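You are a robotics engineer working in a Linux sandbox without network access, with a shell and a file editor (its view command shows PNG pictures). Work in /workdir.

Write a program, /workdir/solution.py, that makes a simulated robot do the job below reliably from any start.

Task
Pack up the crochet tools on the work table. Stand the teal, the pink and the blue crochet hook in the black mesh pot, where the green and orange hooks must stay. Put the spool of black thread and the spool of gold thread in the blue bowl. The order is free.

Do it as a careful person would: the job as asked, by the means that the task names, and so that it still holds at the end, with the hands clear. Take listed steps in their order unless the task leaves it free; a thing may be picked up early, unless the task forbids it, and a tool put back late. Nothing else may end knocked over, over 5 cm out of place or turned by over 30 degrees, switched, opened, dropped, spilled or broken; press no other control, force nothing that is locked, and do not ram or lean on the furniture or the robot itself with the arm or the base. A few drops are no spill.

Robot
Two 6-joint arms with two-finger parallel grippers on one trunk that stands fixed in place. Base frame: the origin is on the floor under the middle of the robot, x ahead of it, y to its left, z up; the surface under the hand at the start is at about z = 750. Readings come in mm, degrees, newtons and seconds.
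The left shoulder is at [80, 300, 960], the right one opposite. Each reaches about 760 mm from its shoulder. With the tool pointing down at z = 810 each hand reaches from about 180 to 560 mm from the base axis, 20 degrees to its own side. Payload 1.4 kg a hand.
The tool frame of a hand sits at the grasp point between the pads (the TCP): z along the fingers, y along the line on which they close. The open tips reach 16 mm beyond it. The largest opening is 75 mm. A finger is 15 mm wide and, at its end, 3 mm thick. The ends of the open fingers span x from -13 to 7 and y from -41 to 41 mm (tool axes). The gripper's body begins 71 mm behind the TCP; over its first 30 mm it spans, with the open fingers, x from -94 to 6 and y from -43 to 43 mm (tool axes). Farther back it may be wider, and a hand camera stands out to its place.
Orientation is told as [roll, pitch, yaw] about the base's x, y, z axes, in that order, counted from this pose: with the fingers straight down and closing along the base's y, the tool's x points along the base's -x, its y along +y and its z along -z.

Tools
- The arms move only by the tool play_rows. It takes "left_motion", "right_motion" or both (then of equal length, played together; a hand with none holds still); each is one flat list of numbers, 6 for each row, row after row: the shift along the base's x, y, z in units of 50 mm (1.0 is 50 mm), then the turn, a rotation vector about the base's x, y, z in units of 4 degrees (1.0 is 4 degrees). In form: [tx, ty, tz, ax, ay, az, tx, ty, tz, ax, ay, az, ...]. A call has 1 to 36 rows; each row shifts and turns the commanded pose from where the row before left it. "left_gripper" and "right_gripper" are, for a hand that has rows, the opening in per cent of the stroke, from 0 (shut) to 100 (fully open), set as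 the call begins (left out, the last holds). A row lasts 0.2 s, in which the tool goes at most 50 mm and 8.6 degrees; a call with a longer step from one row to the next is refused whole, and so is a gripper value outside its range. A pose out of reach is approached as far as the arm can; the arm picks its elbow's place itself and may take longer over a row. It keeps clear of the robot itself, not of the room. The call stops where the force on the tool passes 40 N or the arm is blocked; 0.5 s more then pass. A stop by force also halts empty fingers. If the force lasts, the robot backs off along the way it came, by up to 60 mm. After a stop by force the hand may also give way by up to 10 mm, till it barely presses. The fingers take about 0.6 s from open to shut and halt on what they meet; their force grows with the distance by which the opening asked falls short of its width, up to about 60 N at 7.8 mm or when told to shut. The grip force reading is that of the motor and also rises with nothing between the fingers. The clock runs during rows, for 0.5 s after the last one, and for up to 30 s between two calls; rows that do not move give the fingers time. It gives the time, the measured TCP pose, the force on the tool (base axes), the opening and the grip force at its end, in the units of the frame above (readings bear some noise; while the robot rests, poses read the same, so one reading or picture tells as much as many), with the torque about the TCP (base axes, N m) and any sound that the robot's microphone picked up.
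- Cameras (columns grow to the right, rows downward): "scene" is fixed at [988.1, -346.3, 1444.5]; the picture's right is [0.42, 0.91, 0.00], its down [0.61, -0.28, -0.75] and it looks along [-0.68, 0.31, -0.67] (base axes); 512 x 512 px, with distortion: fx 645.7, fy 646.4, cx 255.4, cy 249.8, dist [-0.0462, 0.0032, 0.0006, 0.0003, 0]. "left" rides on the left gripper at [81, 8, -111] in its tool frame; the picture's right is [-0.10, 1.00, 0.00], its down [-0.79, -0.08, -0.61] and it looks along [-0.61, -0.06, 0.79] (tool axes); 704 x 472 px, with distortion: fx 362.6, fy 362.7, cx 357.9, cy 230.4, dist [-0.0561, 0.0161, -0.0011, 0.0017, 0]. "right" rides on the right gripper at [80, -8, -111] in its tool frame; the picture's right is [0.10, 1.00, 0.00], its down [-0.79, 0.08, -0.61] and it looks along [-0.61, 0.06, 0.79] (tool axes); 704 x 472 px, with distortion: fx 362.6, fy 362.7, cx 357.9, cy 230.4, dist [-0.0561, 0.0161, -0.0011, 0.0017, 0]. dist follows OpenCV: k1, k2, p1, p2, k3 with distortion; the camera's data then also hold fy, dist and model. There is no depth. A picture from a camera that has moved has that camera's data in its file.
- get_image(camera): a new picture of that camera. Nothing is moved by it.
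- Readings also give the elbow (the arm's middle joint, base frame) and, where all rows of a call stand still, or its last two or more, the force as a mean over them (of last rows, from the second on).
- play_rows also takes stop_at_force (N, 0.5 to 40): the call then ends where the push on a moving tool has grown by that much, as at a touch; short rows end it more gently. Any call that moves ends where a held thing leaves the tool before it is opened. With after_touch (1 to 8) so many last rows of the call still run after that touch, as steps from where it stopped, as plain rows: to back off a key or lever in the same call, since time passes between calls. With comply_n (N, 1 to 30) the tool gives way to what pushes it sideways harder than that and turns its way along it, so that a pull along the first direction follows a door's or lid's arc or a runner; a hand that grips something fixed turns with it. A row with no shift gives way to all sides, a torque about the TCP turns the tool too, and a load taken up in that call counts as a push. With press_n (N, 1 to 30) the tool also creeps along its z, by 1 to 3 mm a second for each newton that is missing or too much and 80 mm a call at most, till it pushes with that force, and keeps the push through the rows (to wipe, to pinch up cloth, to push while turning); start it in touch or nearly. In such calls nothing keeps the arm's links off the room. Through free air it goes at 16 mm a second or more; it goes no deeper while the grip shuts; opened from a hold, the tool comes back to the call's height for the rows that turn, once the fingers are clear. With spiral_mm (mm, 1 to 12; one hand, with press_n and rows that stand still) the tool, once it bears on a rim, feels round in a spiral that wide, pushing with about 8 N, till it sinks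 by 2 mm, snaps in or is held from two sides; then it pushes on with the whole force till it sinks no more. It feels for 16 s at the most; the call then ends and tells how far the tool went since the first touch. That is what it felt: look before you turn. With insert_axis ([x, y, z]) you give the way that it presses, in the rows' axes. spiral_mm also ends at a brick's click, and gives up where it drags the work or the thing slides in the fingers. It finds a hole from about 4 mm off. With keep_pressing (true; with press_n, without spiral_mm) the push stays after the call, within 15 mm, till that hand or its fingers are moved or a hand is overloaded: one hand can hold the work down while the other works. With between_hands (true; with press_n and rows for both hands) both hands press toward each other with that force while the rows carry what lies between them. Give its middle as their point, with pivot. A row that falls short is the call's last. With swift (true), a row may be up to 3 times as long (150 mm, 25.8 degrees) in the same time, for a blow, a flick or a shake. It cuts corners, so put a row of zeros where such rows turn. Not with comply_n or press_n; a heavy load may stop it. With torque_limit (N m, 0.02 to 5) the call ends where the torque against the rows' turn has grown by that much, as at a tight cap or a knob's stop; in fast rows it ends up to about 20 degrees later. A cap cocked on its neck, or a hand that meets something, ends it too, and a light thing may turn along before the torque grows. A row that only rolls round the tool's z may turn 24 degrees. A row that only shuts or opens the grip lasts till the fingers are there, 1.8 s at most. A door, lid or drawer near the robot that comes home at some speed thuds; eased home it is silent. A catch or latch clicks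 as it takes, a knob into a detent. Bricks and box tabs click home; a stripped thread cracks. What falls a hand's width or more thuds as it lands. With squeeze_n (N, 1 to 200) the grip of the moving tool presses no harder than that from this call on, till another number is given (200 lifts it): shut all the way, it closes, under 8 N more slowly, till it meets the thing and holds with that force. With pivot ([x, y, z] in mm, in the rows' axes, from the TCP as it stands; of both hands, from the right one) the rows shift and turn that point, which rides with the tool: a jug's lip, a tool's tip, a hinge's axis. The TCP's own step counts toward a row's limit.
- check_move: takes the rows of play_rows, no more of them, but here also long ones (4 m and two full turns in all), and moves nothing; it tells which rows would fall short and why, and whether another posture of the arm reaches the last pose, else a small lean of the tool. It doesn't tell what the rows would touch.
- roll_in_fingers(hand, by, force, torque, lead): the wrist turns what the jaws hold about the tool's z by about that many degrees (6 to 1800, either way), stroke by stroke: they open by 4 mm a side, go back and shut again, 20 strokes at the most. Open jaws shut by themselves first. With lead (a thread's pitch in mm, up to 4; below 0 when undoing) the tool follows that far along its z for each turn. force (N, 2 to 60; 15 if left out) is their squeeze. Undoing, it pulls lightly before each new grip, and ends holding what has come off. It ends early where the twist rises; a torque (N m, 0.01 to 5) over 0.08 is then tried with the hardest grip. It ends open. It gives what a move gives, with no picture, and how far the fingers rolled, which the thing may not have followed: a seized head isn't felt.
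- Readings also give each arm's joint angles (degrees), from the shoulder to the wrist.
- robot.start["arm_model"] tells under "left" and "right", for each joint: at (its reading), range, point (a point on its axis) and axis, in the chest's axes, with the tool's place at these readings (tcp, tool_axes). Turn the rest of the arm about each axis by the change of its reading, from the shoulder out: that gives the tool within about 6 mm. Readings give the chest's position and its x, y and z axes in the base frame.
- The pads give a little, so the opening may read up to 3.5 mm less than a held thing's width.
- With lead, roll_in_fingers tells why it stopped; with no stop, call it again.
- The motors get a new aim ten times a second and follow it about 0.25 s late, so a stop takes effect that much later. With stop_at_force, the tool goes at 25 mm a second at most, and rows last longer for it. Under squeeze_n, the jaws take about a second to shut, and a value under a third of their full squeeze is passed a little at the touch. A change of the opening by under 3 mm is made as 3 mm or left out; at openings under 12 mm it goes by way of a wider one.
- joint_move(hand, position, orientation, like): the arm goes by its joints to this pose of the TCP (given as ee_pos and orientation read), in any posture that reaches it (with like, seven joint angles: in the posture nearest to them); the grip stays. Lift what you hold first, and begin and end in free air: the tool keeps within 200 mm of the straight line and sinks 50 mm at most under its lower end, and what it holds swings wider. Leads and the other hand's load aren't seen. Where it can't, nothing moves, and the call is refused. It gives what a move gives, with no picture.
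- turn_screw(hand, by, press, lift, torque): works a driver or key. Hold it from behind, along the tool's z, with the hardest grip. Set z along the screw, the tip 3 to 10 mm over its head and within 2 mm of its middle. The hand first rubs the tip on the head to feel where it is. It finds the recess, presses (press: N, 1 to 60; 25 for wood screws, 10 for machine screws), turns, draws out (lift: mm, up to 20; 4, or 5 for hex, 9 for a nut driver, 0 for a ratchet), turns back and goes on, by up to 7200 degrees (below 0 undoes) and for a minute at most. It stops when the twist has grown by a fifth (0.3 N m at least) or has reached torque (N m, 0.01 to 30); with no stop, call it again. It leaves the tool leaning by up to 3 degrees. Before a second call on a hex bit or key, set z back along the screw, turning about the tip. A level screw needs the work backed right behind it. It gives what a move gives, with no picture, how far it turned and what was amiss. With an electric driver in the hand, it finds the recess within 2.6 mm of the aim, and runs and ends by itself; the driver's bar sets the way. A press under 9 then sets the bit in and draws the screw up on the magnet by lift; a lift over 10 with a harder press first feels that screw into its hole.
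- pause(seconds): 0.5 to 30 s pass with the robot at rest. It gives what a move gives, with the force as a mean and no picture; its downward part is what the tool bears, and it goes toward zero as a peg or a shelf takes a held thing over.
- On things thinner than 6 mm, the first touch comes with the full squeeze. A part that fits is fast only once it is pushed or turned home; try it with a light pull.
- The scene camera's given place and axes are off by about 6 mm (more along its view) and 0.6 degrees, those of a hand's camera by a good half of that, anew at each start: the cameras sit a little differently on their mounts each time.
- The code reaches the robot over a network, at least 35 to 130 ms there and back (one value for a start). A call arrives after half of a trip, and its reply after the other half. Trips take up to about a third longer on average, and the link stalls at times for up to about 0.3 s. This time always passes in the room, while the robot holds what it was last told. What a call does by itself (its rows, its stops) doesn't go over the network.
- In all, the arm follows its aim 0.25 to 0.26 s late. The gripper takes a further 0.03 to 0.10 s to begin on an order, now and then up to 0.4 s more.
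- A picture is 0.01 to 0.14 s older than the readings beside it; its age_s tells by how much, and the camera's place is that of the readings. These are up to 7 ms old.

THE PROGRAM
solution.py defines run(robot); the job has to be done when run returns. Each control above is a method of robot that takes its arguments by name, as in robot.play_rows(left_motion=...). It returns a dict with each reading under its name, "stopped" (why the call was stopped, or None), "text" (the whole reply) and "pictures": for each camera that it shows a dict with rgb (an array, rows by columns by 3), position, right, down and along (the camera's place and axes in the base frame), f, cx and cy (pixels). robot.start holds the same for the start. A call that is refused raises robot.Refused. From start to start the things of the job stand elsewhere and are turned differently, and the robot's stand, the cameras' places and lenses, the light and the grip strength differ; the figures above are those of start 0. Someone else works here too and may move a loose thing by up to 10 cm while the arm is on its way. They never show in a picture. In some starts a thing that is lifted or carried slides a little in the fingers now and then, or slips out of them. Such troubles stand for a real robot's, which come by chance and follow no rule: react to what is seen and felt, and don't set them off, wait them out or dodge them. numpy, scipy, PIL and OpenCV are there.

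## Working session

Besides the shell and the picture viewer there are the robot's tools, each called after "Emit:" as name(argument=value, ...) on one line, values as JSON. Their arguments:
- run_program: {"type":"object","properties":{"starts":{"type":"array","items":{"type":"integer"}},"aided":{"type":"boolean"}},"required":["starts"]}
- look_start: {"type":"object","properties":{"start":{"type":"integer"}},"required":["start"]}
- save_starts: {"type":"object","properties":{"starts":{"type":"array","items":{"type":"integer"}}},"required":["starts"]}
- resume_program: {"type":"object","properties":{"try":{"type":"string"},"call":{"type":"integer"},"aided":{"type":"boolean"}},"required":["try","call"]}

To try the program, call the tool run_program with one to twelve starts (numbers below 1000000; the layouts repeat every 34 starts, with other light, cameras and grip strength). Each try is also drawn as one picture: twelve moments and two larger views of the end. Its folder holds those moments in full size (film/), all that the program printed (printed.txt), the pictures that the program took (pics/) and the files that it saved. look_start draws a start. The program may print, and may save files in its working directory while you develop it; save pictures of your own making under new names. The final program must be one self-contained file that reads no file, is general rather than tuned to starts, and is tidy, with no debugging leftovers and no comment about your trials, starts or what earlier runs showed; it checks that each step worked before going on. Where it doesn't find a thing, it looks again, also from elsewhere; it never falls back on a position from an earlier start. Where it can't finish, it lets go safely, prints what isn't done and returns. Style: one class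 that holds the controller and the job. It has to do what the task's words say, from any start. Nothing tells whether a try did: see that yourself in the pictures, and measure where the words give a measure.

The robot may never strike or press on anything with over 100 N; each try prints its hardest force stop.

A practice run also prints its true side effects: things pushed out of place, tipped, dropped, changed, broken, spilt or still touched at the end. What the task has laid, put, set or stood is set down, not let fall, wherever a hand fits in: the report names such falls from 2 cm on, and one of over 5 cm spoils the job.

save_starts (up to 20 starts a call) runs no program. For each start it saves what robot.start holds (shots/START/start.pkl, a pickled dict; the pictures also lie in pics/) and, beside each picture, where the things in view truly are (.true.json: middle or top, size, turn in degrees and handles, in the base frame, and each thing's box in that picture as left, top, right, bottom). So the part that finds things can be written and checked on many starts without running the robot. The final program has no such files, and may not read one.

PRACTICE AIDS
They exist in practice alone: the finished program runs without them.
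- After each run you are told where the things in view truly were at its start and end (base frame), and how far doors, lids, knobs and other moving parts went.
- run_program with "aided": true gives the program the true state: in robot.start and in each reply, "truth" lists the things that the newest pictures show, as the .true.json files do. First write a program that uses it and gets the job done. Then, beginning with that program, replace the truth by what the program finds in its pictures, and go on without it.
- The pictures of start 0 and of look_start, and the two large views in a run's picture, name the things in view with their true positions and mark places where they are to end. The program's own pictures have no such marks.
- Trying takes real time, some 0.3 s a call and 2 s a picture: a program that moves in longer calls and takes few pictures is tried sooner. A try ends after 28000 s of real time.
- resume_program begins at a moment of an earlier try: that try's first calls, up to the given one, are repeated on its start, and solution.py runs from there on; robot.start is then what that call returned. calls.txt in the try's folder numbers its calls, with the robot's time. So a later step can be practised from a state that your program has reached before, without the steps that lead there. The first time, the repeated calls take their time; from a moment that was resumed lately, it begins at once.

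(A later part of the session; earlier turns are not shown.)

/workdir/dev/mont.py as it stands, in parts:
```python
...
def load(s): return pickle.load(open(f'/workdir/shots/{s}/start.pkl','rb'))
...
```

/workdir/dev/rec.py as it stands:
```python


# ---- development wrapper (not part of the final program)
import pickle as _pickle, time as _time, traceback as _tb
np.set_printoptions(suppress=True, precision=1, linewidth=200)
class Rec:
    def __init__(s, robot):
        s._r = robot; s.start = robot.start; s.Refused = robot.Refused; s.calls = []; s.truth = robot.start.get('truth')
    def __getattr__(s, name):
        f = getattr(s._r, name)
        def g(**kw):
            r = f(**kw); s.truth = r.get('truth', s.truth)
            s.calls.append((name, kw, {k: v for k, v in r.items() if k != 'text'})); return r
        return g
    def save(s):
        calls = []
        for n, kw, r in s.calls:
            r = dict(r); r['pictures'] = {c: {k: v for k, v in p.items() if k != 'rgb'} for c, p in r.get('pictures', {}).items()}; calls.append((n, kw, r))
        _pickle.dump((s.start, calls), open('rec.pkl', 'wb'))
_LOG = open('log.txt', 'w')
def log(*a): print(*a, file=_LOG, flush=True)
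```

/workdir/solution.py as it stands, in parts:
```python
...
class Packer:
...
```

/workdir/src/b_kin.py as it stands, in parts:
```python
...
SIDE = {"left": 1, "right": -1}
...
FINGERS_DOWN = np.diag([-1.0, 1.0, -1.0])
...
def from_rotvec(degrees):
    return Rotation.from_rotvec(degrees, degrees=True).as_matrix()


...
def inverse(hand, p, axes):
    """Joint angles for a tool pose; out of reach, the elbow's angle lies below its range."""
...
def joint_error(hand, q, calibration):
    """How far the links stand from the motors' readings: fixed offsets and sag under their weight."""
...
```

View /workdir/runs/008_start0/film.png

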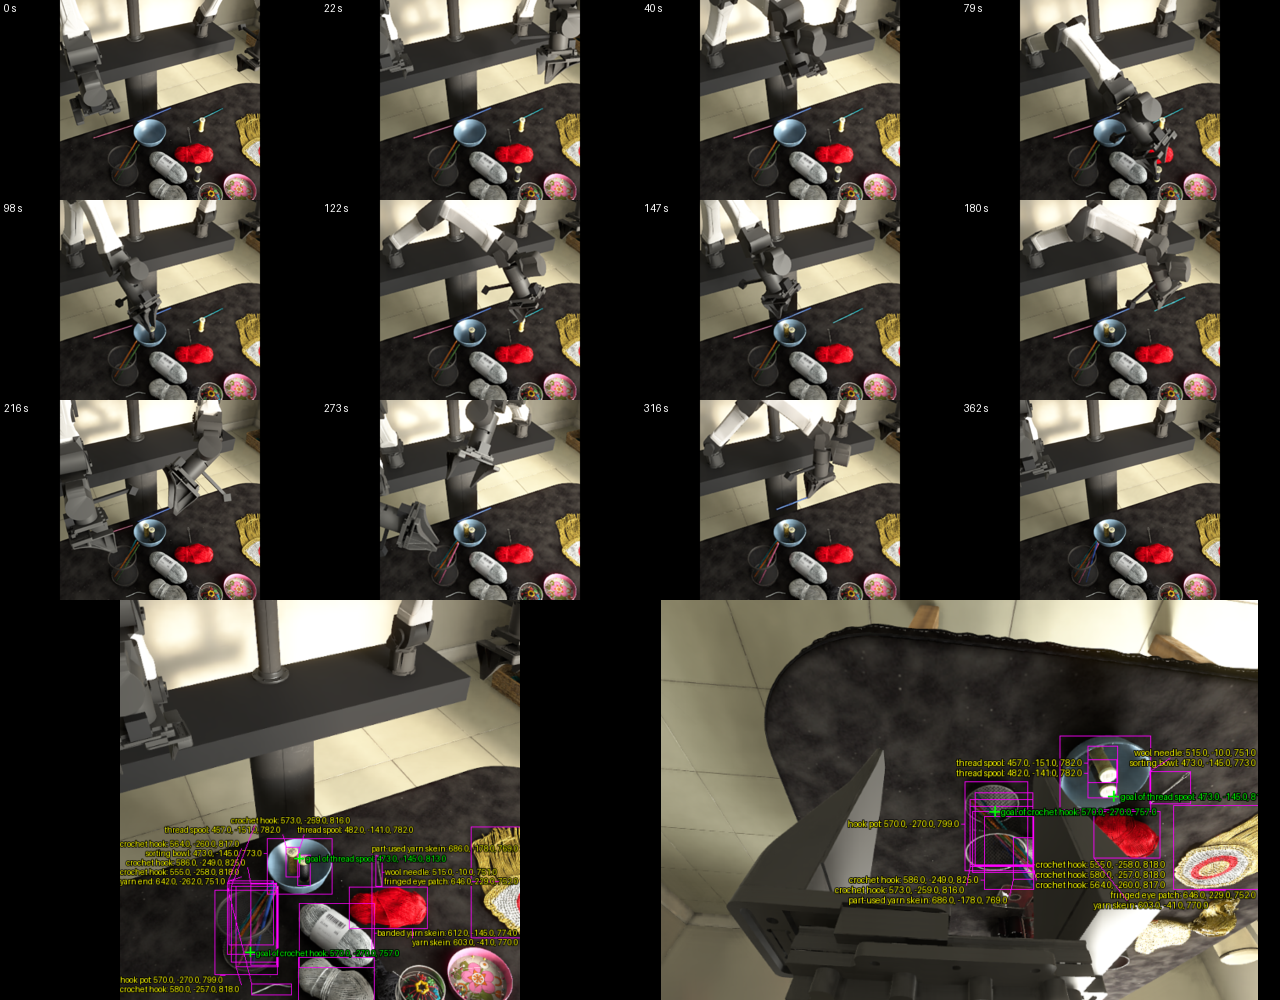

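```bash
cd /workdir && cut -c1-190 runs/008_start0/log.txt | grep -v "find_" | head -230
```

```text
[0] survey 
[29] take_stock 
 identify black -> [669.,-77.9,750.,669.,-77.9,806.]
 identify gold -> [506.5,36.8,750.,506.5,36.8,806.]
 identify teal -> [465.1,27.,752.,447.8,175.,752.]
 identify pink -> [383.4,-178.1,752.2,382.5,-327.1,752.2]
 identify blue -> [360.5,-10.2,753.,374.8,-158.5,753.]
 identify green -> [568.2,-216.2,878.7,576.5,-301.,756.4]
 identify orange -> [560.8,-302.7,755.6,553.1,-218.5,878.3]
[30] travel left -> at[329.5,338.6,986.4] err[-0.4,-1.4,1.4] rot0.4 w75.1 g0 F[1.4,0.4,1.3]
[31] travel right -> at[328.5,-338.8,985.] err[-1.5,1.2,0.1] rot0.4 w75.1 g0 F[-1.7,-0.8,-0.1]
[31] pack_spool black
 plan_spool_pick left black -> <left p[661.8,-70.8,800.2] hd-45 pit61 yt0 c2.0 opening=46.00>
 plan_spool_pick right black -> <right p[662.8,-81.2,805.8] hd28 pit47 yt0 c1.4 opening=46.00>
 [31] approach black <right p[662.8,-81.2,805.8] hd28 pit47 yt0 c1.4 opening=46.00>
  [32] set_opening right 60 -> at[328.4,-339.2,985.3] err[-1.6,0.8,0.3] rot0.3 w60.0 g0 F[-2.5,-0.5,-1.]
  [33] travel right -> at[663.3,-82.5,848.1] err[0.6,-1.3,7.4] rot0.5 w60.0 g0 F[-5.9,-2.6,0.8]
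  [34] settle right 3.00 2 -> at[663.2,-81.1,841.5] err[0.5,0.1,0.8] rot0.1 w60.0 g0 F[-10.4,-3.9,0.7]
  [35] photo #13 right
  aim_at_spool black [669.,-77.9,750.,669.,-77.9,806.] -> <ends=[668.2,-77.9,748.8,668.2,-77.9,804.8] score=0.54>
  plan_spool_pick right black -> <right p[662.,-81.2,804.6] hd28 pit47 yt0 c1.5 opening=46.00>
 approach black <right p[662.8,-81.2,805.8] hd28 pit47 yt0 c1.4 opening=46.00> -> <right p[662.,-81.2,804.6] hd28 pit47 yt0 c1.5 opening=46.00>
 [35] grasp black <right p[662.,-81.2,804.6] hd28 pit47 yt0 c1.5 opening=46.00>
  [36] set_opening right 46.00 -> at[663.2,-80.9,841.4] err[0.5,0.3,0.7] rot0.1 w46.1 g0 F[-8.6,-3.1,0.5]
  [37] glide right [662.,-81.2,816.6] -> at[663.,-80.9,819.8] err[1.,0.3,3.3] rot0.1 w46.1 g0 F[-1.7,-1.5,1.8]
  [40] settle right 1.50 -> at[661.2,-81.3,813.9] err[-0.7,-0.1,-2.6] rot0.1 w46.1 g0 F[-2.2,-1.1,1.5]
  [41] glide right [662.,-81.2,804.6] -> at[661.5,-81.4,805.8] err[-0.4,-0.2,1.3] rot0.2 w46.1 g0 F[-2.9,-1.,1.6]
  [42] set_opening right 0 7 -> at[662.4,-81.,805.3] err[0.5,0.2,0.8] rot0.1 w19.1 g22 F[-2.,-1.5,0.8]
  [43] glide right [662.,-81.2,874.6] -> at[660.3,-81.7,860.8] err[-1.7,-0.5,-13.8] rot1.3 w19.1 g21 F[0.4,-0.7,-2.5]
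 plan_spool_drop right black [36.,0.,43.2,-5.,0.,5.] [-0.6,-0.5,0.6,-0.3,0.9,0.3,-0.7,0.,-0.7] -> <right p[470.9,-144.1,814.8] hd20 pit48 yt0 c0.6 ends=[478.4,-141.3,759.2,477.5,-141.6,815.2
 [44] travel right -> at[470.4,-145.,881.6] err[-0.4,-0.9,-3.2] rot0.9 w19.1 g21 F[4.7,1.3,-0.5]
 [45] photo #14 scene
 check_vessel bowl -> True
 [46] glide right [470.9,-144.1,826.8] -> at[471.9,-143.4,832.2] err[1.1,0.7,5.5] rot0.2 w19.1 g21 F[0.4,-1.2,1.7]
 [47] settle right 1.50 -> at[471.2,-143.5,827.8] err[0.4,0.6,1.1] rot0.3 w19.1 g22 F[0.5,-0.6,3.4]
 [48] glide right [470.9,-144.1,814.8] -> at[470.9,-143.6,815.4] err[0.1,0.5,0.7] rot0.3 w19.1 g21 F[0.6,-0.2,2.8]
 [48] release 36 [0.,0.,70.]
  [49] set_opening right 36 5 -> at[470.,-144.,814.7] err[-0.8,0.1,-0.] rot0.1 w36.0 g0 F[-1.7,-1.3,1.1]
  [50] glide right [470.8,-144.1,884.7] -> at[467.9,-144.7,873.3] err[-2.8,-0.6,-11.3] rot1.2 w36.0 g0 F[-0.8,-1.7,-3.1]
 plan_view right [520.3,-148.5,796.,504.4,-109.9,796.,465.8,-94.,796.] -> <right p[425.,-153.8,927.3] hd15 pit20 yt0 c2.1 >
 [51] travel right -> at[423.6,-153.4,928.8] err[-1.3,0.5,1.5] rot0.4 w36.0 g0 F[-3.7,-1.6,-1.6]
 [52] set_opening right 75.00 -> at[423.7,-153.9,928.9] err[-1.2,-0.,1.6] rot0.4 w75.1 g0 F[0.,-0.1,0.4]
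 [53] photo #15 right
 [54] photo #16 scene
[55] travel right -> at[331.3,-338.2,983.6] err[1.3,1.8,-1.4] rot0.4 w75.1 g0 F[2.7,1.,-0.5]
[55] pack_spool gold
 plan_spool_pick left gold -> <left p[503.2,38.7,794.6] hd-31 pit30 yt0 c0.2 opening=46.00>
 plan_spool_pick right gold -> <right p[503.5,34.5,794.6] hd37 pit30 yt0 c0.2 opening=46.00>
 [55] approach gold <right p[503.5,34.5,794.6] hd37 pit30 yt0 c0.2 opening=46.00>
  [56] set_opening right 60 -> at[330.,-338.3,984.7] err[0.,1.7,-0.3] rot0.3 w60.0 g0 F[2.3,0.2,0.5]
  [57] travel right -> at[504.2,35.3,836.9] err[0.8,0.9,7.4] rot0.5 w60.0 g0 F[-3.6,-3.7,1.]
  [58] settle right 3.00 2 -> at[503.6,34.5,829.9] err[0.2,0.1,0.4] rot0.1 w60.0 g0 F[1.2,0.2,1.6]
  [59] photo #17 right
  aim_at_spool gold [506.5,36.8,750.,506.5,36.8,806.] -> <ends=[506.5,38.6,751.3,506.5,38.6,807.3] score=0.60>
  plan_spool_pick right gold -> <right p[503.5,36.3,795.9] hd37 pit30 yt0 c0.2 opening=46.00>
 approach gold <right p[503.5,34.5,794.6] hd37 pit30 yt0 c0.2 opening=46.00> -> <right p[503.5,36.3,795.9] hd37 pit30 yt0 c0.2 opening=46.00>
 [59] grasp gold <right p[503.5,36.3,795.9] hd37 pit30 yt0 c0.2 opening=46.00>
  [60] set_opening right 46.00 -> at[503.5,35.,828.7] err[0.1,0.6,-0.8] rot0.2 w45.5 g0 F[-0.2,0.3,0.7]
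  [61] glide right [503.5,36.3,807.9] -> at[504.9,37.2,812.2] err[1.5,1.,4.3] rot0.4 w45.5 g0 F[0.4,-0.4,2.1]
  [62] settle right 1.50 -> at[503.7,36.5,807.3] err[0.4,0.3,-0.6] rot0.1 w45.5 g0 F[1.2,0.8,2.1]
  [63] glide right [503.5,36.3,795.9] -> at[503.6,36.5,795.9] err[0.3,0.3,0.] rot0.1 w45.5 g0 F[-0.4,-1.1,2.3]
  [64] set_opening right 0 7 -> at[502.1,35.7,791.6] err[-1.3,-0.5,-4.2] rot0.5 w18.3 g21 F[-5.3,-4.4,-0.1]
  [65] glide right [503.5,36.3,865.9] -> at[501.7,35.1,854.9] err[-1.7,-1.1,-10.9] rot1.4 w18.3 g21 F[1.,0.3,-1.6]
 plan_spool_drop right gold [19.,-0.,40.5,-9.,-0.,-8.] [-0.7,-0.6,0.4,-0.5,0.8,0.3,-0.5,0.,-0.9] -> <right p[441.1,-163.2,809.9] hd35 pit30 yt0 c5.3 ends=[444.2,-161.,765.3,444.2,-161.,821.3
 [66] travel right -> at[441.3,-160.8,885.3] err[0.3,2.3,5.4] rot0.5 w18.3 g21 F[-1.,1.,0.8]
 [67] photo #18 scene
 check_vessel bowl -> True
 [68] glide right [441.1,-163.2,821.9] -> at[442.8,-160.,828.1] err[1.8,3.2,6.2] rot0.6 w18.3 g20 F[-0.1,0.,2.4]
 [69] settle right 1.50 -> at[440.8,-162.5,821.8] err[-0.2,0.7,-0.] rot0.1 w18.3 g21 F[-1.3,0.8,1.5]
 [70] glide right [441.1,-163.2,809.9] -> at[440.3,-162.7,809.9] err[-0.7,0.5,0.1] rot0.2 w18.3 g21 F[0.3,-0.8,2.4]
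 [70] release 36 [0.,0.,70.]
  [71] set_opening right 36 5 -> at[440.6,-162.7,809.7] err[-0.4,0.4,-0.1] rot0.2 w36.2 g0 F[-0.7,0.7,1.8]
  [72] glide right [441.,-163.2,879.9] -> at[437.1,-164.3,867.6] err[-3.8,-1.1,-12.3] rot1.5 w36.2 g0 F[-0.3,-0.1,-2.1]
 plan_view right [520.3,-148.5,796.,504.4,-109.9,796.,465.8,-94.,796.] -> <right p[425.,-153.8,927.3] hd15 pit20 yt0 c2.1 >
 [73] travel right -> at[425.5,-152.8,928.6] err[0.5,1.1,1.3] rot0.6 w36.2 g0 F[-2.3,-1.8,-0.8]
 [74] set_opening right 75.00 -> at[425.6,-153.3,928.7] err[0.7,0.5,1.4] rot0.5 w75.1 g0 F[-0.4,-0.4,0.5]
 [75] photo #19 right
 [76] photo #20 scene
[77] travel right -> at[332.1,-337.3,984.3] err[2.1,2.7,-0.7] rot0.2 w75.1 g0 F[3.5,0.5,0.7]
[77] pack_hook teal
 insertion_styles teal -> {(1, -20):5.25 (1, 0):1.31 (1, 12):1.18 (1, 24):1.64 (-1, 0):11.46 (-1, 15):3.12 (-1, 23):2.48 (-1, 30):2.76 (-1, 38):4.62}
 plan_hook_pick right teal {(1, -20):5.25 (1, 0):1.31 (1, 12):1.18 (1, 24):1.64 (-1, 0):11.46 (-1, 15):3.12 (-1, 23):2.48 (-1, 30):2.76 (-1, 38):4.62} -> <right p[463.4,41.1,767.5] hd97 pit2
 [77] approach teal <right p[463.4,41.1,767.5] hd97 pit23 yt0 c3.6 opening=28.00 style=[-1.,23.,2.5]>
  [78] travel right -> at[465.3,41.8,842.8] err[2.,0.7,5.4] rot0.5 w75.1 g0 F[-6.2,-4.4,-0.8]
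  [79] settle right 3.00 2 -> at[464.2,41.9,838.6] err[0.9,0.8,1.2] rot0.2 w75.1 g0 F[0.2,-0.1,1.3]
  [80] photo #21 right
  plan_hook_pick right teal {(np.float64(-1.0), np.float64(23.0)):0} -> <right p[463.8,45.,767.5] hd96 pit23 yt0 c1.1 opening=28.00 style=[-1.,23.,0.]>
 approach teal <right p[463.4,41.1,767.5] hd97 pit23 yt0 c3.6 opening=28.00 style=[-1.,23.,2.5]> -> <right p[463.8,45.,767.5] hd96 pit23 yt0 c1.1 opening=28.00 style=[-1.,23.,0.]>
 [80] grasp teal <right p[463.8,45.,767.5] hd96 pit23 yt0 c1.1 opening=28.00 style=[-1.,23.,0.]>
  [81] set_opening right 28.00 -> at[463.1,42.,833.4] err[-0.3,1.,-4.] rot0.3 w27.8 g0 F[2.,0.4,0.2]
  [82] glide right [463.8,45.,779.5] -> at[463.4,46.2,782.9] err[-0.3,1.2,3.5] rot0.5 w27.8 g0 F[-3.,-2.4,2.6]
  [85] settle right 1.50 -> at[462.8,44.3,776.4] err[-0.9,-0.6,-3.] rot0.4 w27.8 g0 F[-1.,-1.4,-0.3]
  [86] glide right [463.8,45.,763.5] -> at[466.,47.,770.6] err[2.3,2.1,7.1] rot0.8 w27.8 g0 F[-0.6,-0.3,1.2]
  [87] glide right [463.8,45.,760.5] -> at[465.5,46.4,766.9] err[1.8,1.5,6.4] rot0.6 w27.8 g0 F[-0.9,-1.1,1.2]
  [88] set_opening right 0 7 -> at[464.6,46.1,766.6] err[0.9,1.2,6.2] rot0.4 w2.6 g26 F[0.1,-0.3,2.]
  [89] glide right [463.8,45.,837.5] -> at[462.3,45.5,828.6] err[-1.5,0.5,-8.8] rot1.1 w2.6 g26 F[1.1,-0.7,-2.1]
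 [89] stand_hook teal
  plan_insertion teal [19.1,0.,8.7,-118.,0.,66.9] -> <right p[538.6,-265.2,892.] hd73 pit56 yt3 c1.9 up=[0.,0.2,1.] gap=9.89>
  [90] travel right -> at[536.8,-234.2,1026.9] err[-1.8,3.2,2.8] rot0.6 w2.6 g26 F[-4.2,1.6,-0.9]
  [91] settle right 2.00 -> at[538.6,-236.7,1025.3] err[0.1,0.8,1.2] rot0.4 w2.6 g26 F[-4.2,3.4,-1.]
  plan_view left [542.8,-228.5,992.4,542.9,-233.5,969.,543.,-238.5,945.7] -> <left p[409.4,-182.5,1030.2] hd-31 pit48 yt-30 c2.4 >
  [92] travel left -> at[408.,-178.,1031.] err[-1.4,4.5,0.8] rot0.7 w75.1 g0 F[-3.8,5.9,-2.6]
  [93] photo #22 left
  check_vessel pot -> True
  [94] glide right [538.,-246.8,991.6] -> at[538.6,-246.1,995.4] err[0.7,0.7,3.8] rot0.6 w2.6 g26 F[1.1,0.5,1.7]
  [95] settle right 2.00 2 -> at[538.3,-246.7,989.9] err[0.3,0.,-1.7] rot0.3 w2.6 g26 F[-2.7,1.6,-0.3]
  [96] glide right [538.,-258.1,937.7] -> at[537.6,-257.8,937.6] err[-0.3,0.3,-0.1] rot0.3 w2.6 g26 F[-0.1,1.,0.7]
  [97] glide right [538.,-265.9,900.6] -> at[537.9,-266.,900.7] err[0.,-0.2,0.2] rot0.3 w2.6 g26 F[0.,0.7,0.8]
  [98] glide right [538.,-268.4,888.8] -> at[536.9,-268.5,888.4] err[-1.,-0.1,-0.4] rot0.3 w2.6 g26 F[-0.9,1.1,1.7]
  [98] release 24 [-8.,-26.4,35.6]
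   [99] set_opening right 24 5 -> at[536.7,-268.5,887.3] err[-1.2,-0.1,-1.5] rot0.3 w23.5 g0 F[-1.9,0.5,1.9]
   [100] glide right [530.,-294.7,924.4] -> at[527.7,-294.3,911.2] err[-2.3,0.4,-13.1] rot1.6 w23.5 g0 F[-0.2,1.,-1.9]
 [100] inspect_pot teal
  plan_view right [605.7,-268.8,848.,585.7,-234.1,848.,545.7,-234.1,848.] -> <right p[550.2,-292.6,920.3] hd0 pit15 yt15 c2.2 >
  [101] travel right -> at[546.7,-291.,910.4] err[-3.5,1.6,-9.9] rot1.5 w23.5 g0 F[0.8,-0.4,-2.2]
  [102] set_opening right 75.00 -> at[546.5,-290.7,911.7] err[-3.6,1.9,-8.6] rot1.4 w74.2 g0 F[1.4,0.3,-1.4]
  [103] photo #23 right
  plan_view left [605.7,-268.8,848.,585.7,-234.1,848.,545.7,-234.1,848.] -> <left p[546.2,-91.5,943.9] hd-82 pit56 yt30 c2.2 >
  [104] travel left -> at[544.7,-93.,950.1] err[-1.5,-1.5,6.2] rot0.4 w75.1 g0 F[-2.1,-0.3,1.]
  [105] photo #24 left
  [106] photo #25 scene
  check_vessel pot -> True
  check_vessel pot -> True
  check_vessel pot -> True
[107] travel left -> at[332.3,338.9,983.8] err[2.4,-1.1,-1.2] rot0.6 w75.1 g0 F[3.9,-1.,1.]
[108] travel right -> at[332.9,-337.5,984.1] err[2.9,2.5,-0.9] rot0.2 w74.2 g0 F[4.4,0.6,0.6]
[108] pack_hook pink
 insertion_styles pink -> {(1, -20):5.51 (1, 0):1.37 (1, 12):1.36 (1, 24):1.79 (-1, 0):11.91 (-1, 15):3.34 (-1, 23):2.88 (-1, 30):3.22 (-1, 38):4.82}
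 plan_hook_pick right pink {(1, -20):5.51 (1, 0):1.37 (1, 12):1.36 (1, 24):1.79 (-1, 0):11.91 (-1, 15):3.34 (-1, 23):2.88 (-1, 30):3.22 (-1, 38):4.82} -> <right p[382.6,-311.6,766.7] hd90 pi
 [108] approach pink <right p[382.6,-311.6,766.7] hd90 pit12 yt0 c2.4 opening=28.00 style=[1.,12.,1.4]>
  [109] travel right -> at[383.5,-309.1,840.6] err[1.,2.5,3.9] rot1.0 w74.2 g0 F[-0.1,0.4,1.4]
  [110] settle right 3.00 2 -> at[383.6,-311.9,837.4] err[1.,-0.3,0.7] rot0.4 w74.2 g0 F[-0.5,0.9,1.4]
  [111] photo #26 right
  plan_hook_pick right pink {(np.float64(1.0), np.float64(12.0)):0} -> <right p[381.2,-315.1,766.7] hd89 pit12 yt0 c1.1 opening=28.00 style=[1.,12.,0.]>
 approach pink <right p[382.6,-311.6,766.7] hd90 pit12 yt0 c2.4 opening=28.00 style=[1.,12.,1.4]> -> <right p[381.2,-315.1,766.7] hd89 pit12 yt0 c1.1 opening=28.00 style=[1.,12.,0.]>
 [111] grasp pink <right p[381.2,-315.1,766.7] hd89 pit12 yt0 c1.1 opening=28.00 style=[1.,12.,0.]>
  [112] set_opening right 28.00 -> at[383.,-311.4,836.3] err[0.5,0.2,-0.4] rot0.4 w27.8 g0 F[-1.8,0.6,0.]
  [113] glide right [381.2,-315.1,778.7] -> at[382.,-315.,779.] err[0.9,0.1,0.3] rot0.5 w27.8 g0 F[0.2,1.2,2.]
  [114] glide right [381.2,-315.1,762.7] -> at[382.,-315.1,765.3] err[0.9,-0.,2.6] rot0.5 w27.8 g0 F[-0.3,1.,2.9]
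  [115] set_opening right 0 7 -> at[380.1,-314.7,765.4] err[-1.,0.4,2.7] rot0.7 w3.5 g28 F[-1.5,1.4,3.6]
  [116] glide right [381.2,-315.1,836.7] -> at[376.9,-312.4,831.2] err[-4.2,2.7,-5.5] rot0.9 w3.5 g28 F[-1.1,-0.1,-2.4]
 [116] stand_hook pink
  plan_insertion pink [-18.2,0.,11.,127.6,0.,41.9] -> <right p[581.5,-263.2,890.2] hd58 pit68 yt-6 c1.4 up=[0.,0.2,1.] gap=10.21>
  [117] travel right -> at[579.5,-235.8,1024.8] err[-2.,-0.4,2.5] rot0.5 w3.5 g28 F[-4.8,0.6,0.]
  [118] settle right 2.00 -> at[581.3,-235.,1021.2] err[-0.2,0.4,-1.1] rot0.4 w3.5 g29 F[-5.9,1.1,-2.7]
  plan_view left [588.3,-228.8,990.,588.2,-233.8,966.6,588.,-238.7,943.3] -> <left p[441.2,-160.3,1000.2] hd-56 pit41 yt-30 c2.5 >
  [119] travel left -> at[442.7,-158.,1003.5] err[1.6,2.3,3.3] rot0.5 w75.1 g0 F[-4.7,5.9,-3.1]
  [120] photo #27 left
  check_vessel pot -> True
  [121] glide right [580.,-244.3,992.8] -> at[581.1,-240.5,997.7] err[1.2,3.8,4.9] rot0.4 w3.5 g28 F[0.5,0.,1.4]
  [123] settle right 2.00 2 -> at[578.7,-243.7,987.9] err[-1.2,0.6,-4.9] rot0.3 w3.5 g28 F[-2.,1.4,-0.8]
  [124] glide right [580.,-255.6,939.] -> at[579.8,-255.2,941.4] err[-0.2,0.4,2.4] rot0.3 w3.5 g28 F[0.5,0.9,2.3]
  [125] settle right 2.00 2 -> at[580.4,-256.5,939.1] err[0.4,-0.8,0.1] rot0.3 w3.5 g28 F[1.8,-0.4,1.1]
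  [126] glide right [580.,-263.4,901.8] -> at[580.3,-264.4,902.7] err[0.3,-1.,1.] rot0.3 w3.5 g28 F[0.7,-0.5,1.9]
  [127] glide right [580.,-265.9,890.1] -> at[580.5,-266.5,891.2] err[0.5,-0.6,1.2] rot0.3 w3.5 g28 F[0.1,0.5,1.7]
  [127] release 24 [-17.3,-27.7,31.]
   [128] set_opening right 24 5 -> at[581.1,-266.4,890.5] err[1.1,-0.5,0.5] rot0.5 w24.4 g0 F[0.1,-0.4,1.7]
   [129] glide right [562.7,-293.6,921.] -> at[559.9,-292.4,905.4] err[-2.8,1.2,-15.5] rot1.4 w24.4 g0 F[1.2,1.3,-2.1]
 [129] inspect_pot pink
  plan_view right [605.7,-268.8,848.,585.7,-234.1,848.,545.7,-234.1,848.] -> <right p[513.3,-314.2,960.6] hd34 pit31 yt30 c3.1 >
  [130] travel right -> at[512.,-309.6,952.4] err[-1.3,4.6,-8.1] rot1.2 w24.4 g0 F[0.1,0.6,-2.3]
  [131] set_opening right 75.00 -> at[512.6,-309.8,954.] err[-0.6,4.4,-6.5] rot1.0 w75.1 g0 F[2.5,-0.1,-1.5]
  [132] photo #28 right
  plan_view left [605.7,-268.8,848.,585.7,-234.1,848.,545.7,-234.1,848.] -> <left p[454.6,-133.,926.1] hd-62 pit42 yt-15 c2.2 >
  [133] travel left -> at[452.,-134.8,920.3] err[-2.5,-1.8,-5.7] rot0.9 w75.1 g0 F[4.5,-5.2,1.2]
  [134] photo #29 left
  [135] photo #30 scene
  check_vessel pot -> True
  check_vessel pot -> True
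  check_vessel pot -> True
[136] travel left -> at[333.3,338.1,983.3] err[3.4,-1.9,-1.7] rot0.4 w75.1 g0 F[4.4,-0.2,0.3]
[137] travel right -> at[332.1,-338.2,983.5] err[2.1,1.8,-1.5] rot0.5 w75.1 g0 F[1.4,-0.4,0.8]
[137] pack_hook blue
 insertion_styles blue -> {(1, -20):11.25 (1, 0):3.95 (1, 12):3.93 (1, 24):4.18 (-1, 0):17.43 (-1, 15):6.07 (-1, 23):5.32 (-1, 30):5.58 (-1, 38):6.83}
 plan_hook_pick right blue {(1, -20):11.25 (1, 0):3.95 (1, 12):3.93 (1, 24):4.18 (-1, 0):17.43 (-1, 15):6.07 (-1, 23):5.32 (-1, 30):5.58 (-1, 38):6.83} -> <right p[361.9,-24.7,766.] hd0 pit0
 [137] approach blue <right p[361.9,-24.7,766.] hd0 pit0 yt0 c5.1 opening=28.00 style=[1.,0.,3.9]>
  [138] travel right -> at[362.,-23.7,839.2] err[0.1,1.1,3.2] rot0.3 w75.1 g0 F[-7.1,-7.1,0.3]
  [140] settle right 3.00 2 -> at[361.4,-24.1,835.1] err[-0.5,0.6,-0.9] rot0.4 w75.1 g0 F[-4.,-5.3,0.7]
  [141] photo #31 right
  plan_hook_pick right blue {(np.float64(1.0), np.float64(0.0)):0} -> <right p[361.6,-20.4,766.] hd0 pitnan yt0 c1.1 opening=28.00 style=[1.,0.,0.]>
 approach blue <right p[361.9,-24.7,766.] hd0 pit0 yt0 c5.1 opening=28.00 style=[1.,0.,3.9]> -> <right p[361.6,-20.4,766.] hd0 pitnan yt0 c1.1 opening=28.00 style=[1.,0.,0.]>
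 [141] grasp blue <right p[361.6,-20.4,766.] hd0 pitnan yt0 c1.1 opening=28.00 style=[1.,0.,0.]>
  [142] set_opening right 28.00 -> at[361.6,-25.,832.5] err[-0.3,-0.3,-3.5] rot0.5 w28.1 g0 F[0.8,0.8,-0.2]
  [143] glide right [361.6,-20.4,778.] -> at[363.,-20.,779.3] err[1.4,0.4,1.3] rot0.5 w28.1 g0 F[1.8,1.8,1.1]
  [144] settle right 1.50 -> at[361.8,-20.7,777.] err[0.2,-0.2,-1.] rot0.2 w28.1 g0 F[2.8,2.,0.8]
  [145] glide right [361.6,-20.4,762.] -> at[361.5,-21.1,765.6] err[-0.1,-0.7,3.7] rot0.2 w28.1 g0 F[0.1,-1.1,2.9]
  [146] glide right [361.6,-20.4,759.] -> at[361.5,-21.,765.5] err[-0.1,-0.6,6.5] rot0.2 w28.1 g0 F[-0.6,-0.5,4.9]
  [147] set_opening right 0 7 -> at[360.2,-20.9,765.3] err[-1.4,-0.4,6.4] rot0.2 w4.6 g26 F[1.7,0.4,5.]
  [148] glide right [361.6,-20.4,836.] -> at[360.2,-21.2,827.6] err[-1.4,-0.8,-8.4] rot1.1 w4.6 g26 F[0.5,-0.2,-1.5]
 [148] stand_hook blue
  plan_insertion blue [-14.6,0.,13.,134.4,0.,13.] -> <right p[577.2,-260.,889.8] hd45 pit84 yt-11 c3.9 up=[-0.1,0.2,1.] gap=5.00>
  [149] travel right -> at[568.8,-229.5,1026.4] err[-0.5,3.2,4.7] rot0.7 w4.6 g26 F[-2.,1.4,1.6]
  [150] settle right 2.00 -> at[569.1,-231.7,1021.6] err[-0.2,0.9,-0.1] rot0.2 w4.6 g25 F[-2.8,1.,2.8]
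  plan_view left [580.1,-228.7,990.8,581.5,-233.5,967.5,582.9,-238.4,944.2] -> <left p[463.9,-134.4,1024.2] hd-44 pit48 yt30 c2.7 >
  [151] travel left -> at[462.6,-131.2,1025.6] err[-1.3,3.1,1.3] rot0.5 w75.1 g0 F[-4.4,6.2,-2.4]
  [152] photo #32 left
  check_vessel pot -> True
  [153] glide right [570.,-239.6,993.2] -> at[570.8,-239.,994.2] err[0.9,0.6,1.1] rot0.2 w4.6 g26 F[0.5,0.8,2.9]
  [154] glide right [573.2,-250.7,939.4] -> at[573.5,-250.,940.5] err[0.3,0.8,1.2] rot0.4 w4.6 g26 F[-0.3,0.8,2.2]
  [155] glide right [575.4,-258.4,902.3] -> at[574.2,-256.8,900.7] err[-1.2,1.7,-1.5] rot0.9 w4.6 g26 F[-1.7,0.4,1.8]
  [156] settle right 2.00 2 -> at[575.2,-259.,901.8] err[-0.2,-0.5,-0.4] rot0.1 w4.6 g25 F[-2.2,2.4,1.4]
  [157] glide right [576.1,-260.9,890.6] -> at[575.3,-261.4,889.3] err[-0.8,-0.5,-1.2] rot0.3 w4.6 g26 F[-4.,1.8,2.1]
  [157] release 24 [-27.3,-27.1,23.3]
   [158] set_opening right 24 5 -> at[575.6,-261.6,889.9] err[-0.5,-0.7,-0.6] rot0.3 w23.5 g0 F[-0.9,0.2,1.4]
   [159] glide right [548.8,-288.,913.8] -> at[550.6,-288.1,907.3] err[1.9,-0.2,-6.5] rot0.3 w23.5 g0 F[2.5,0.9,-4.6]
 [159] inspect_pot blue
  plan_view right [605.7,-268.8,848.,585.7,-234.1,848.,545.7,-234.1,848.] -> <right p[550.2,-292.6,920.3] hd0 pit15 yt15 c2.2 >
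  [160] travel right -> at[549.4,-290.9,922.3] err[-0.8,1.6,2.1] rot0.6 w23.5 g0 F[-10.1,0.,-2.7]
  [161] set_opening right 75.00 -> at[549.3,-291.7,922.6] err[-0.9,0.8,2.4] rot0.6 w75.1 g0 F[1.1,0.6,0.3]
  [162] photo #33 right
  plan_view left [605.7,-268.8,848.,585.7,-234.1,848.,545.7,-234.1,848.] -> <left p[546.2,-91.5,943.9] hd-82 pit56 yt30 c2.3 >
  [163] travel left -> at[544.3,-93.5,952.] err[-1.9,-2.1,8.2] rot0.8 w75.1 g0 F[-1.5,-0.2,0.9]
  [164] photo #34 left
  [165] photo #35 scene
  check_vessel pot -> True
  check_vessel pot -> True
  check_vessel pot -> True
[166] travel left -> at[331.9,338.5,983.] err[1.9,-1.5,-2.] rot0.9 w75.1 g0 F[1.8,-0.5,1.2]
[167] travel right -> at[331.8,-337.1,982.8] err[1.8,2.9,-2.2] rot0.2 w75.1 g0 F[1.4,-0.4,-0.1]
real 300.12962436676025 cpu 32.738526653
```

```bash
cd /workdir/dev && cat > lag.py <<'EOF'
from core import *
def rows_of(d):
    start,calls=pickle.load(open(d+'/rec.pkl','rb'))
    def rp(r,h): return np.array(r[h+'_ee_pos'],float), Rotation.from_euler('xyz',r[h+'_orientation'],degrees=True).as_matrix()@FINGERS_DOWN
    cmd={h:rp(start,h) for h in SIDE}; out=[]; prev={h:inverse(h,*cmd[h]) for h in SIDE}
    for i,(n,kw,r) in enumerate(calls):
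        if n!='play_rows': continue
        for h in SIDE:
            if h+'_motion' in kw:
                p,a=cmd[h]; Q=[inverse(h,p,a)]
                for row in np.reshape(kw[h+'_motion'],(-1,6)):
                    p=p+row[:3]*50; a=from_rotvec(row[3:]*4)@a; Q.append(inverse(h,p,a))
                cmd[h]=p,a; q=inverse(h,*rp(r,h))
                out.append(Record(i=i,hand=h,Q=np.array(Q),q=q,q0=prev[h],kw=kw,r=r)); prev[h]=q
    return out
if __name__=='__main__':
    for d in sys.argv[1:]:
        R=rows_of(d); print(d)
        for j in range(6):
            X=[];Y=[]
            for c in R:
                if len(c.Q)<6: continue
                dq=c.Q[-1,j]-c.Q[-5,j]
                if abs(dq)<1.5: continue
                g=joint_error(c.hand,c.q,np.array([0]*9+[1.,1,1,1]+[0]*6))[j]
                X.append([np.sign(dq),np.sign(dq)*abs(g),g,1]); Y.append(c.q[j]-c.Q[-1,j])
            X=np.array(X);Y=np.array(Y)
            if len(Y)<8: continue
            s=''
            for cols in ([0],[0,3],[0,1,2]):
                b=np.linalg.lstsq(X[:,cols],Y,rcond=None)[0]; s+=f' | {np.round(b,3).tolist()} sd {np.std(Y-X[:,cols]@b):.2f}'
            print(' J',j+1,len(Y),f'g {np.abs(X[:,2]).mean():.1f}',s)
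EOF
python lag.py ../runs/008_start0; python - <<'EOF'
import sys; sys.path.insert(0,'/workdir/dev')
from lag import *
np.set_printoptions(precision=2)
R=rows_of('/workdir/runs/008_start0')
for c in R:
    if 32<=c.i<=50 or 77<=c.i<=100: print(c.i+1,len(c.Q)-1,'dcmd',c.Q[-1]-c.Q[0],'lag',c.q-c.Q[-1])
EOF
```

```text
../runs/008_start0
 J 1 18 g 0.0  | [-0.255] sd 0.16 | [-0.221, 0.155] sd 0.16 | [-0.255, 0.0, 0.0] sd 0.16
 J 2 50 g 9.3  | [-0.627] sd 0.29 | [-0.624, -0.011] sd 0.29 | [-0.584, -0.005, 0.002] sd 0.29
 J 3 46 g 5.4  | [-0.152] sd 0.61 | [-0.138, -0.163] sd 0.61 | [0.545, -0.126, -0.034] sd 0.60
 J 4 56 g 0.5  | [-0.283] sd 0.52 | [-0.267, 0.145] sd 0.52 | [-0.258, 0.048, 0.281] sd 0.51
 J 5 18 g 0.1  | [-0.345] sd 0.16 | [-0.373, 0.086] sd 0.15 | [-0.313, -0.229, 0.585] sd 0.16
 J 6 38 g 0.0  | [-0.359] sd 0.20 | [-0.359, 0.075] sd 0.20 | [-0.359, 0.0, 0.0] sd 0.20
33 18 dcmd [ 25.85  55.89 -45.13 -53.09  -6.49   0.85] lag [-0.08 -0.9   0.3   0.14  0.17 -0.04]
34 3 dcmd [ 0.07  0.76 -0.26 -0.12 -0.14  0.03] lag [-0.08 -0.78  0.17  0.08  0.09 -0.07]
36 4 dcmd [0. 0. 0. 0. 0. 0.] lag [-0.03 -0.66 -0.09  0.3   0.24 -0.04]
37 6 dcmd [ 0.02  1.47  2.74 -4.2  -0.   -0.  ] lag [-0.04 -0.73 -0.55  0.84  0.25 -0.04]
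38 3 dcmd [-0.02 -0.03  0.69 -0.61 -0.09  0.  ] lag [-0.02 -0.69 -0.78  0.88  0.26 -0.1 ]
39 3 dcmd [-0.02 -0.04  0.3  -0.13 -0.02  0.05] lag [-0.   -0.7  -0.16  0.25  0.26 -0.09]
40 3 dcmd [-0.02  0.   -0.48  0.51 -0.01  0.  ] lag [ 0.01 -0.67  0.27 -0.16  0.27 -0.11]
41 6 dcmd [ 0.    1.03  0.79 -1.81 -0.   -0.  ] lag [-0.   -0.83 -0.38  0.75  0.32  0.  ]
42 7 dcmd [0. 0. 0. 0. 0. 0.] lag [ 0.01 -0.65 -0.5   0.49  0.29 -0.17]
43 10 dcmd [-0.   -4.91 -8.2  12.48  0.26 -0.09] lag [ 0.01  1.38 -0.24  0.14  0.07  0.04]
44 9 dcmd [  2.   -46.76  76.46 -30.79   7.01   6.57] lag [-0.11  0.58 -0.55  0.91 -0.09 -0.15]
46 8 dcmd [  0.     8.54   4.94 -13.4    0.     0.  ] lag [ 0.05 -0.75 -0.43  0.94  0.02 -0.04]
47 3 dcmd [-0.04  0.64  0.36 -0.8  -0.02  0.03] lag [ 0.11 -0.75 -0.24  0.46  0.06 -0.05]
48 6 dcmd [ 0.    2.09  0.65 -2.72  0.    0.  ] lag [ 0.11 -0.73 -0.21  0.49  0.06 -0.05]
49 5 dcmd [0. 0. 0. 0. 0. 0.] lag [ 0.1  -0.74 -0.22  0.81  0.05 -0.06]
50 12 dcmd [  0.   -10.63  -5.57  16.13   0.     0.  ] lag [ 0.08  0.65  0.19  0.18 -0.04 -0.14]
51 8 dcmd [  1.31   5.06 -30.02  53.     2.4    6.27] lag [ 0.02 -0.57  0.48 -0.24 -0.27  0.01]
78 17 dcmd [ 44.92  54.85 -52.77  -9.7  -19.06 -49.63] lag [ 0.03  0.22 -1.63  1.03  0.33  0.11]
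79 3 dcmd [-0.03 -0.19  1.39 -0.88 -0.28 -0.09] lag [ 0.04  0.29 -1.82  0.96  0.29  0.24]
81 4 dcmd [0. 0. 0. 0. 0. 0.] lag [ 0.11  0.92 -1.91  0.95  0.2   0.12]
82 8 dcmd [  0.32   3.28   6.9  -10.38   0.13   0.63] lag [ 0.1  -0.03 -1.74  1.37  0.06 -0.22]
83 3 dcmd [-0.06  0.19  0.3  -0.42  0.19  0.26] lag [ 0.02  0.23 -1.64  1.28 -0.1   0.03]
84 3 dcmd [ 0.05 -0.19 -0.04  0.01  0.16 -0.17] lag [ 0.06  0.44 -1.38  0.88 -0.17  0.14]
85 3 dcmd [-0.02 -0.21 -0.23  0.34  0.09 -0.12] lag [ 0.09  0.76 -1.48  0.99 -0.04  0.29]
86 6 dcmd [ 0.    1.23  1.29 -2.52  0.   -0.  ] lag [ 0.12 -0.27 -1.67  1.01 -0.01  0.33]
87 4 dcmd [-0.    0.25  0.2  -0.45  0.   -0.  ] lag [ 0.1  -0.2  -1.67  1.15 -0.02  0.34]
88 7 dcmd [0. 0. 0. 0. 0. 0.] lag [ 0.06 -0.18 -1.63  1.31 -0.28  0.23]
89 10 dcmd [  0.06  -3.31 -11.83  15.05  -0.15   0.12] lag [ 0.08  2.03 -2.05  1.06 -0.08  0.09]
90 33 dcmd [-49.7  -22.5   23.9    4.27 -35.96 151.24] lag [ 0.4  -0.62  0.17  0.14  0.42  0.07]
91 3 dcmd [-0.34  0.53 -0.14 -0.12 -0.36 -0.06] lag [ 0.47 -1.04  0.64 -0.58  0.6   0.49]
92 21 dcmd [ 63.34  34.64 -46.37 -29.66  18.96  66.72] lag [-0.26 -0.86  0.95  0.32 -0.5  -0.51]
94 6 dcmd [-1.17  1.59  4.67 -4.57 -0.12 -2.04] lag [ 0.48 -1.18  0.22 -0.32  0.7   0.65]
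95 3 dcmd [-0.12  0.55 -0.06  0.37 -0.29 -0.51] lag [ 0.5  -1.04  0.44 -0.59  0.8   0.86]
96 8 dcmd [-1.38  4.16  5.22 -7.34 -0.1  -2.43] lag [ 0.52 -1.36  0.59 -0.57  0.91  0.91]
97 7 dcmd [-0.95  3.94  1.76 -4.3  -0.04 -1.67] lag [ 0.41 -1.18  0.53 -0.72  0.4   0.65]
98 5 dcmd [-0.3   1.4   0.26 -1.22 -0.01 -0.53] lag [ 0.39 -1.2   0.69 -0.54  0.42  0.59]
99 5 dcmd [0. 0. 0. 0. 0. 0.] lag [ 0.38 -1.02  0.62 -0.46  0.42  0.43]
100 9 dcmd [-3.44 -1.49 -5.83 12.36  0.07 -6.08] lag [ 0.38  0.41  0.9  -0.71  0.35  0.41]
101 12 dcmd [ 15.02 -12.28  -2.58  -5.02  55.18   4.08] lag [ 0.11  0.79  0.64  0.08 -0.11  0.13]
```

```bash
cd /workdir && cat src/*.py dev/rec.py > solution.py && cat >> solution.py <<'EOF'
def run(robot):
    r = Rec(robot); m = Packer(r); h = 'right'
    def show(tag, rd):
        m.reading = rd; log(tag, rd[h + '_ee_pos'], rd[h + '_orientation'], rd[h + '_wrist_force'], rd['stopped'], rd['clock'], '|', rd['text'][:300].replace('\n', ' '))
    show('down', r.play_rows(right_motion=[0.3, -0.4, -0.5, 0, 0, 0] * 4))
    show('touch', r.play_rows(right_motion=[0, 0, -0.1, 0, 0, 0] * 12, stop_at_force=8))
    show('zero', r.play_rows(right_motion=[0, 0, 0, 0, 0, 0] * 3))
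    show('up', r.play_rows(right_motion=[0, 0, 0.5, 0, 0, 0] * 4))
    show('down', r.play_rows(right_motion=[0, 0, -0.2, 0, 0, 0] * 2 + [0] * 12))
    for p, o in (([400, -330, 900], [0, -5, 10]), ([402, -332, 903], [0, -5, 10]), ([330, -340, 985], [0, -5, 0])):
        show('jm %s' % p, r.joint_move(hand=h, position=p, orientation=o, like=list(m.reading[h + '_joint angles'])))
        show('zero', r.play_rows(right_motion=[0, 0, 0, 0, 0, 0] * 3))
        show('up', r.play_rows(right_motion=[0, 0, 0.4, 0, 0, 0] * 2 + [0] * 12))
        show('down', r.play_rows(right_motion=[0, 0, -0.4, 0, 0, 0] * 2 + [0] * 12))
    show('far', r.play_rows(right_motion=[0.9, 0, 0, 0, 0, 0] * 9 + [0] * 12))
    show('back', r.play_rows(right_motion=[-0.9, 0, 0, 0, 0, 0] * 5 + [0] * 12))
EOF
```

```text
(no output)
```

Emit:
run_program(starts=[0], aided=true)

```text
start 0: the program ran to its end; ended at 26 s after 19 calls; force stops 0; side effects: none; picture: runs/009_start0/film.png
truly, at the start (base frame, mm): crochet hook middle [460.0, 104.0, 752.0], turned 97.0 degrees; hook pot middle [570.0, -270.0, 799.0], turned 0.0 degrees; crochet hook middle [386.0, -252.0, 752.0], turned -90.0 degrees; crochet hook middle [371.0, -84.0, 753.0], turned -85.0 degrees; thread spool middle [674.0, -76.0, 778.0], turned 114.0 degrees; sorting bowl middle [473.0, -145.0, 773.0], turned 93.0 degrees; thread spool middle [510.0, 39.0, 778.0], turned 123.0 degrees; crochet hook middle [561.0, -260.0, 817.0], turned 95.0 degrees; crochet hook middle [577.0, -259.0, 817.0], turned 96.0 degrees; yarn end middle [642.0, -262.0, 751.0]; banded yarn skein middle [612.0, -145.0, 774.0]; fringed eye patch middle [646.0, 229.0, 752.0], its own corners [[531.0, 176.0, 752.0], [728.0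, 124.0, 752.0], [765.0, 266.0, 752.0], [573.0, 341.0, 752.0]], 100% lying open; part-used yarn skein middle [686.0, -178.0, 769.0]; wool needle middle [515.0, -10.0, 751.0], turned 158.0 degrees; yarn skein middle [603.0, -41.0, 770.0]; yarn tangle middle [710.0, -112.0, 762.0]
truly, at the end (base frame, mm): crochet hook middle [460.0, 104.0, 752.0], turned 97.0 degrees; hook pot middle [570.0, -270.0, 799.0], turned 0.0 degrees; crochet hook middle [386.0, -252.0, 752.0], turned -90.0 degrees; crochet hook middle [371.0, -84.0, 753.0], turned -85.0 degrees; thread spool middle [674.0, -76.0, 778.0], turned 114.0 degrees; sorting bowl middle [473.0, -145.0, 773.0], turned 93.0 degrees; thread spool middle [510.0, 39.0, 778.0], turned 123.0 degrees; fringed eye patch middle [646.0, 229.0, 752.0], its own corners [[531.0, 176.0, 752.0], [728.0, 124.0, 752.0], [765.0, 266.0, 752.0], [573.0, 341.0, 752.0]], 100% lying open; crochet hook middle [561.0, -260.0, 817.0], turned 95.0 degrees; wool needle middle [515.0, -10.0, 751.0], turned 158.0 degrees; crochet hook middle [577.0, -259.0, 817.0], turned 96.0 degrees; yarn skein middle [603.0, -41.0, 770.0]; sewing pin middle [726.0, 19.0, 755.0], turned -92.0 degrees; sewing pin middle [751.0, 51.0, 755.0], turned 15.0 degrees
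```

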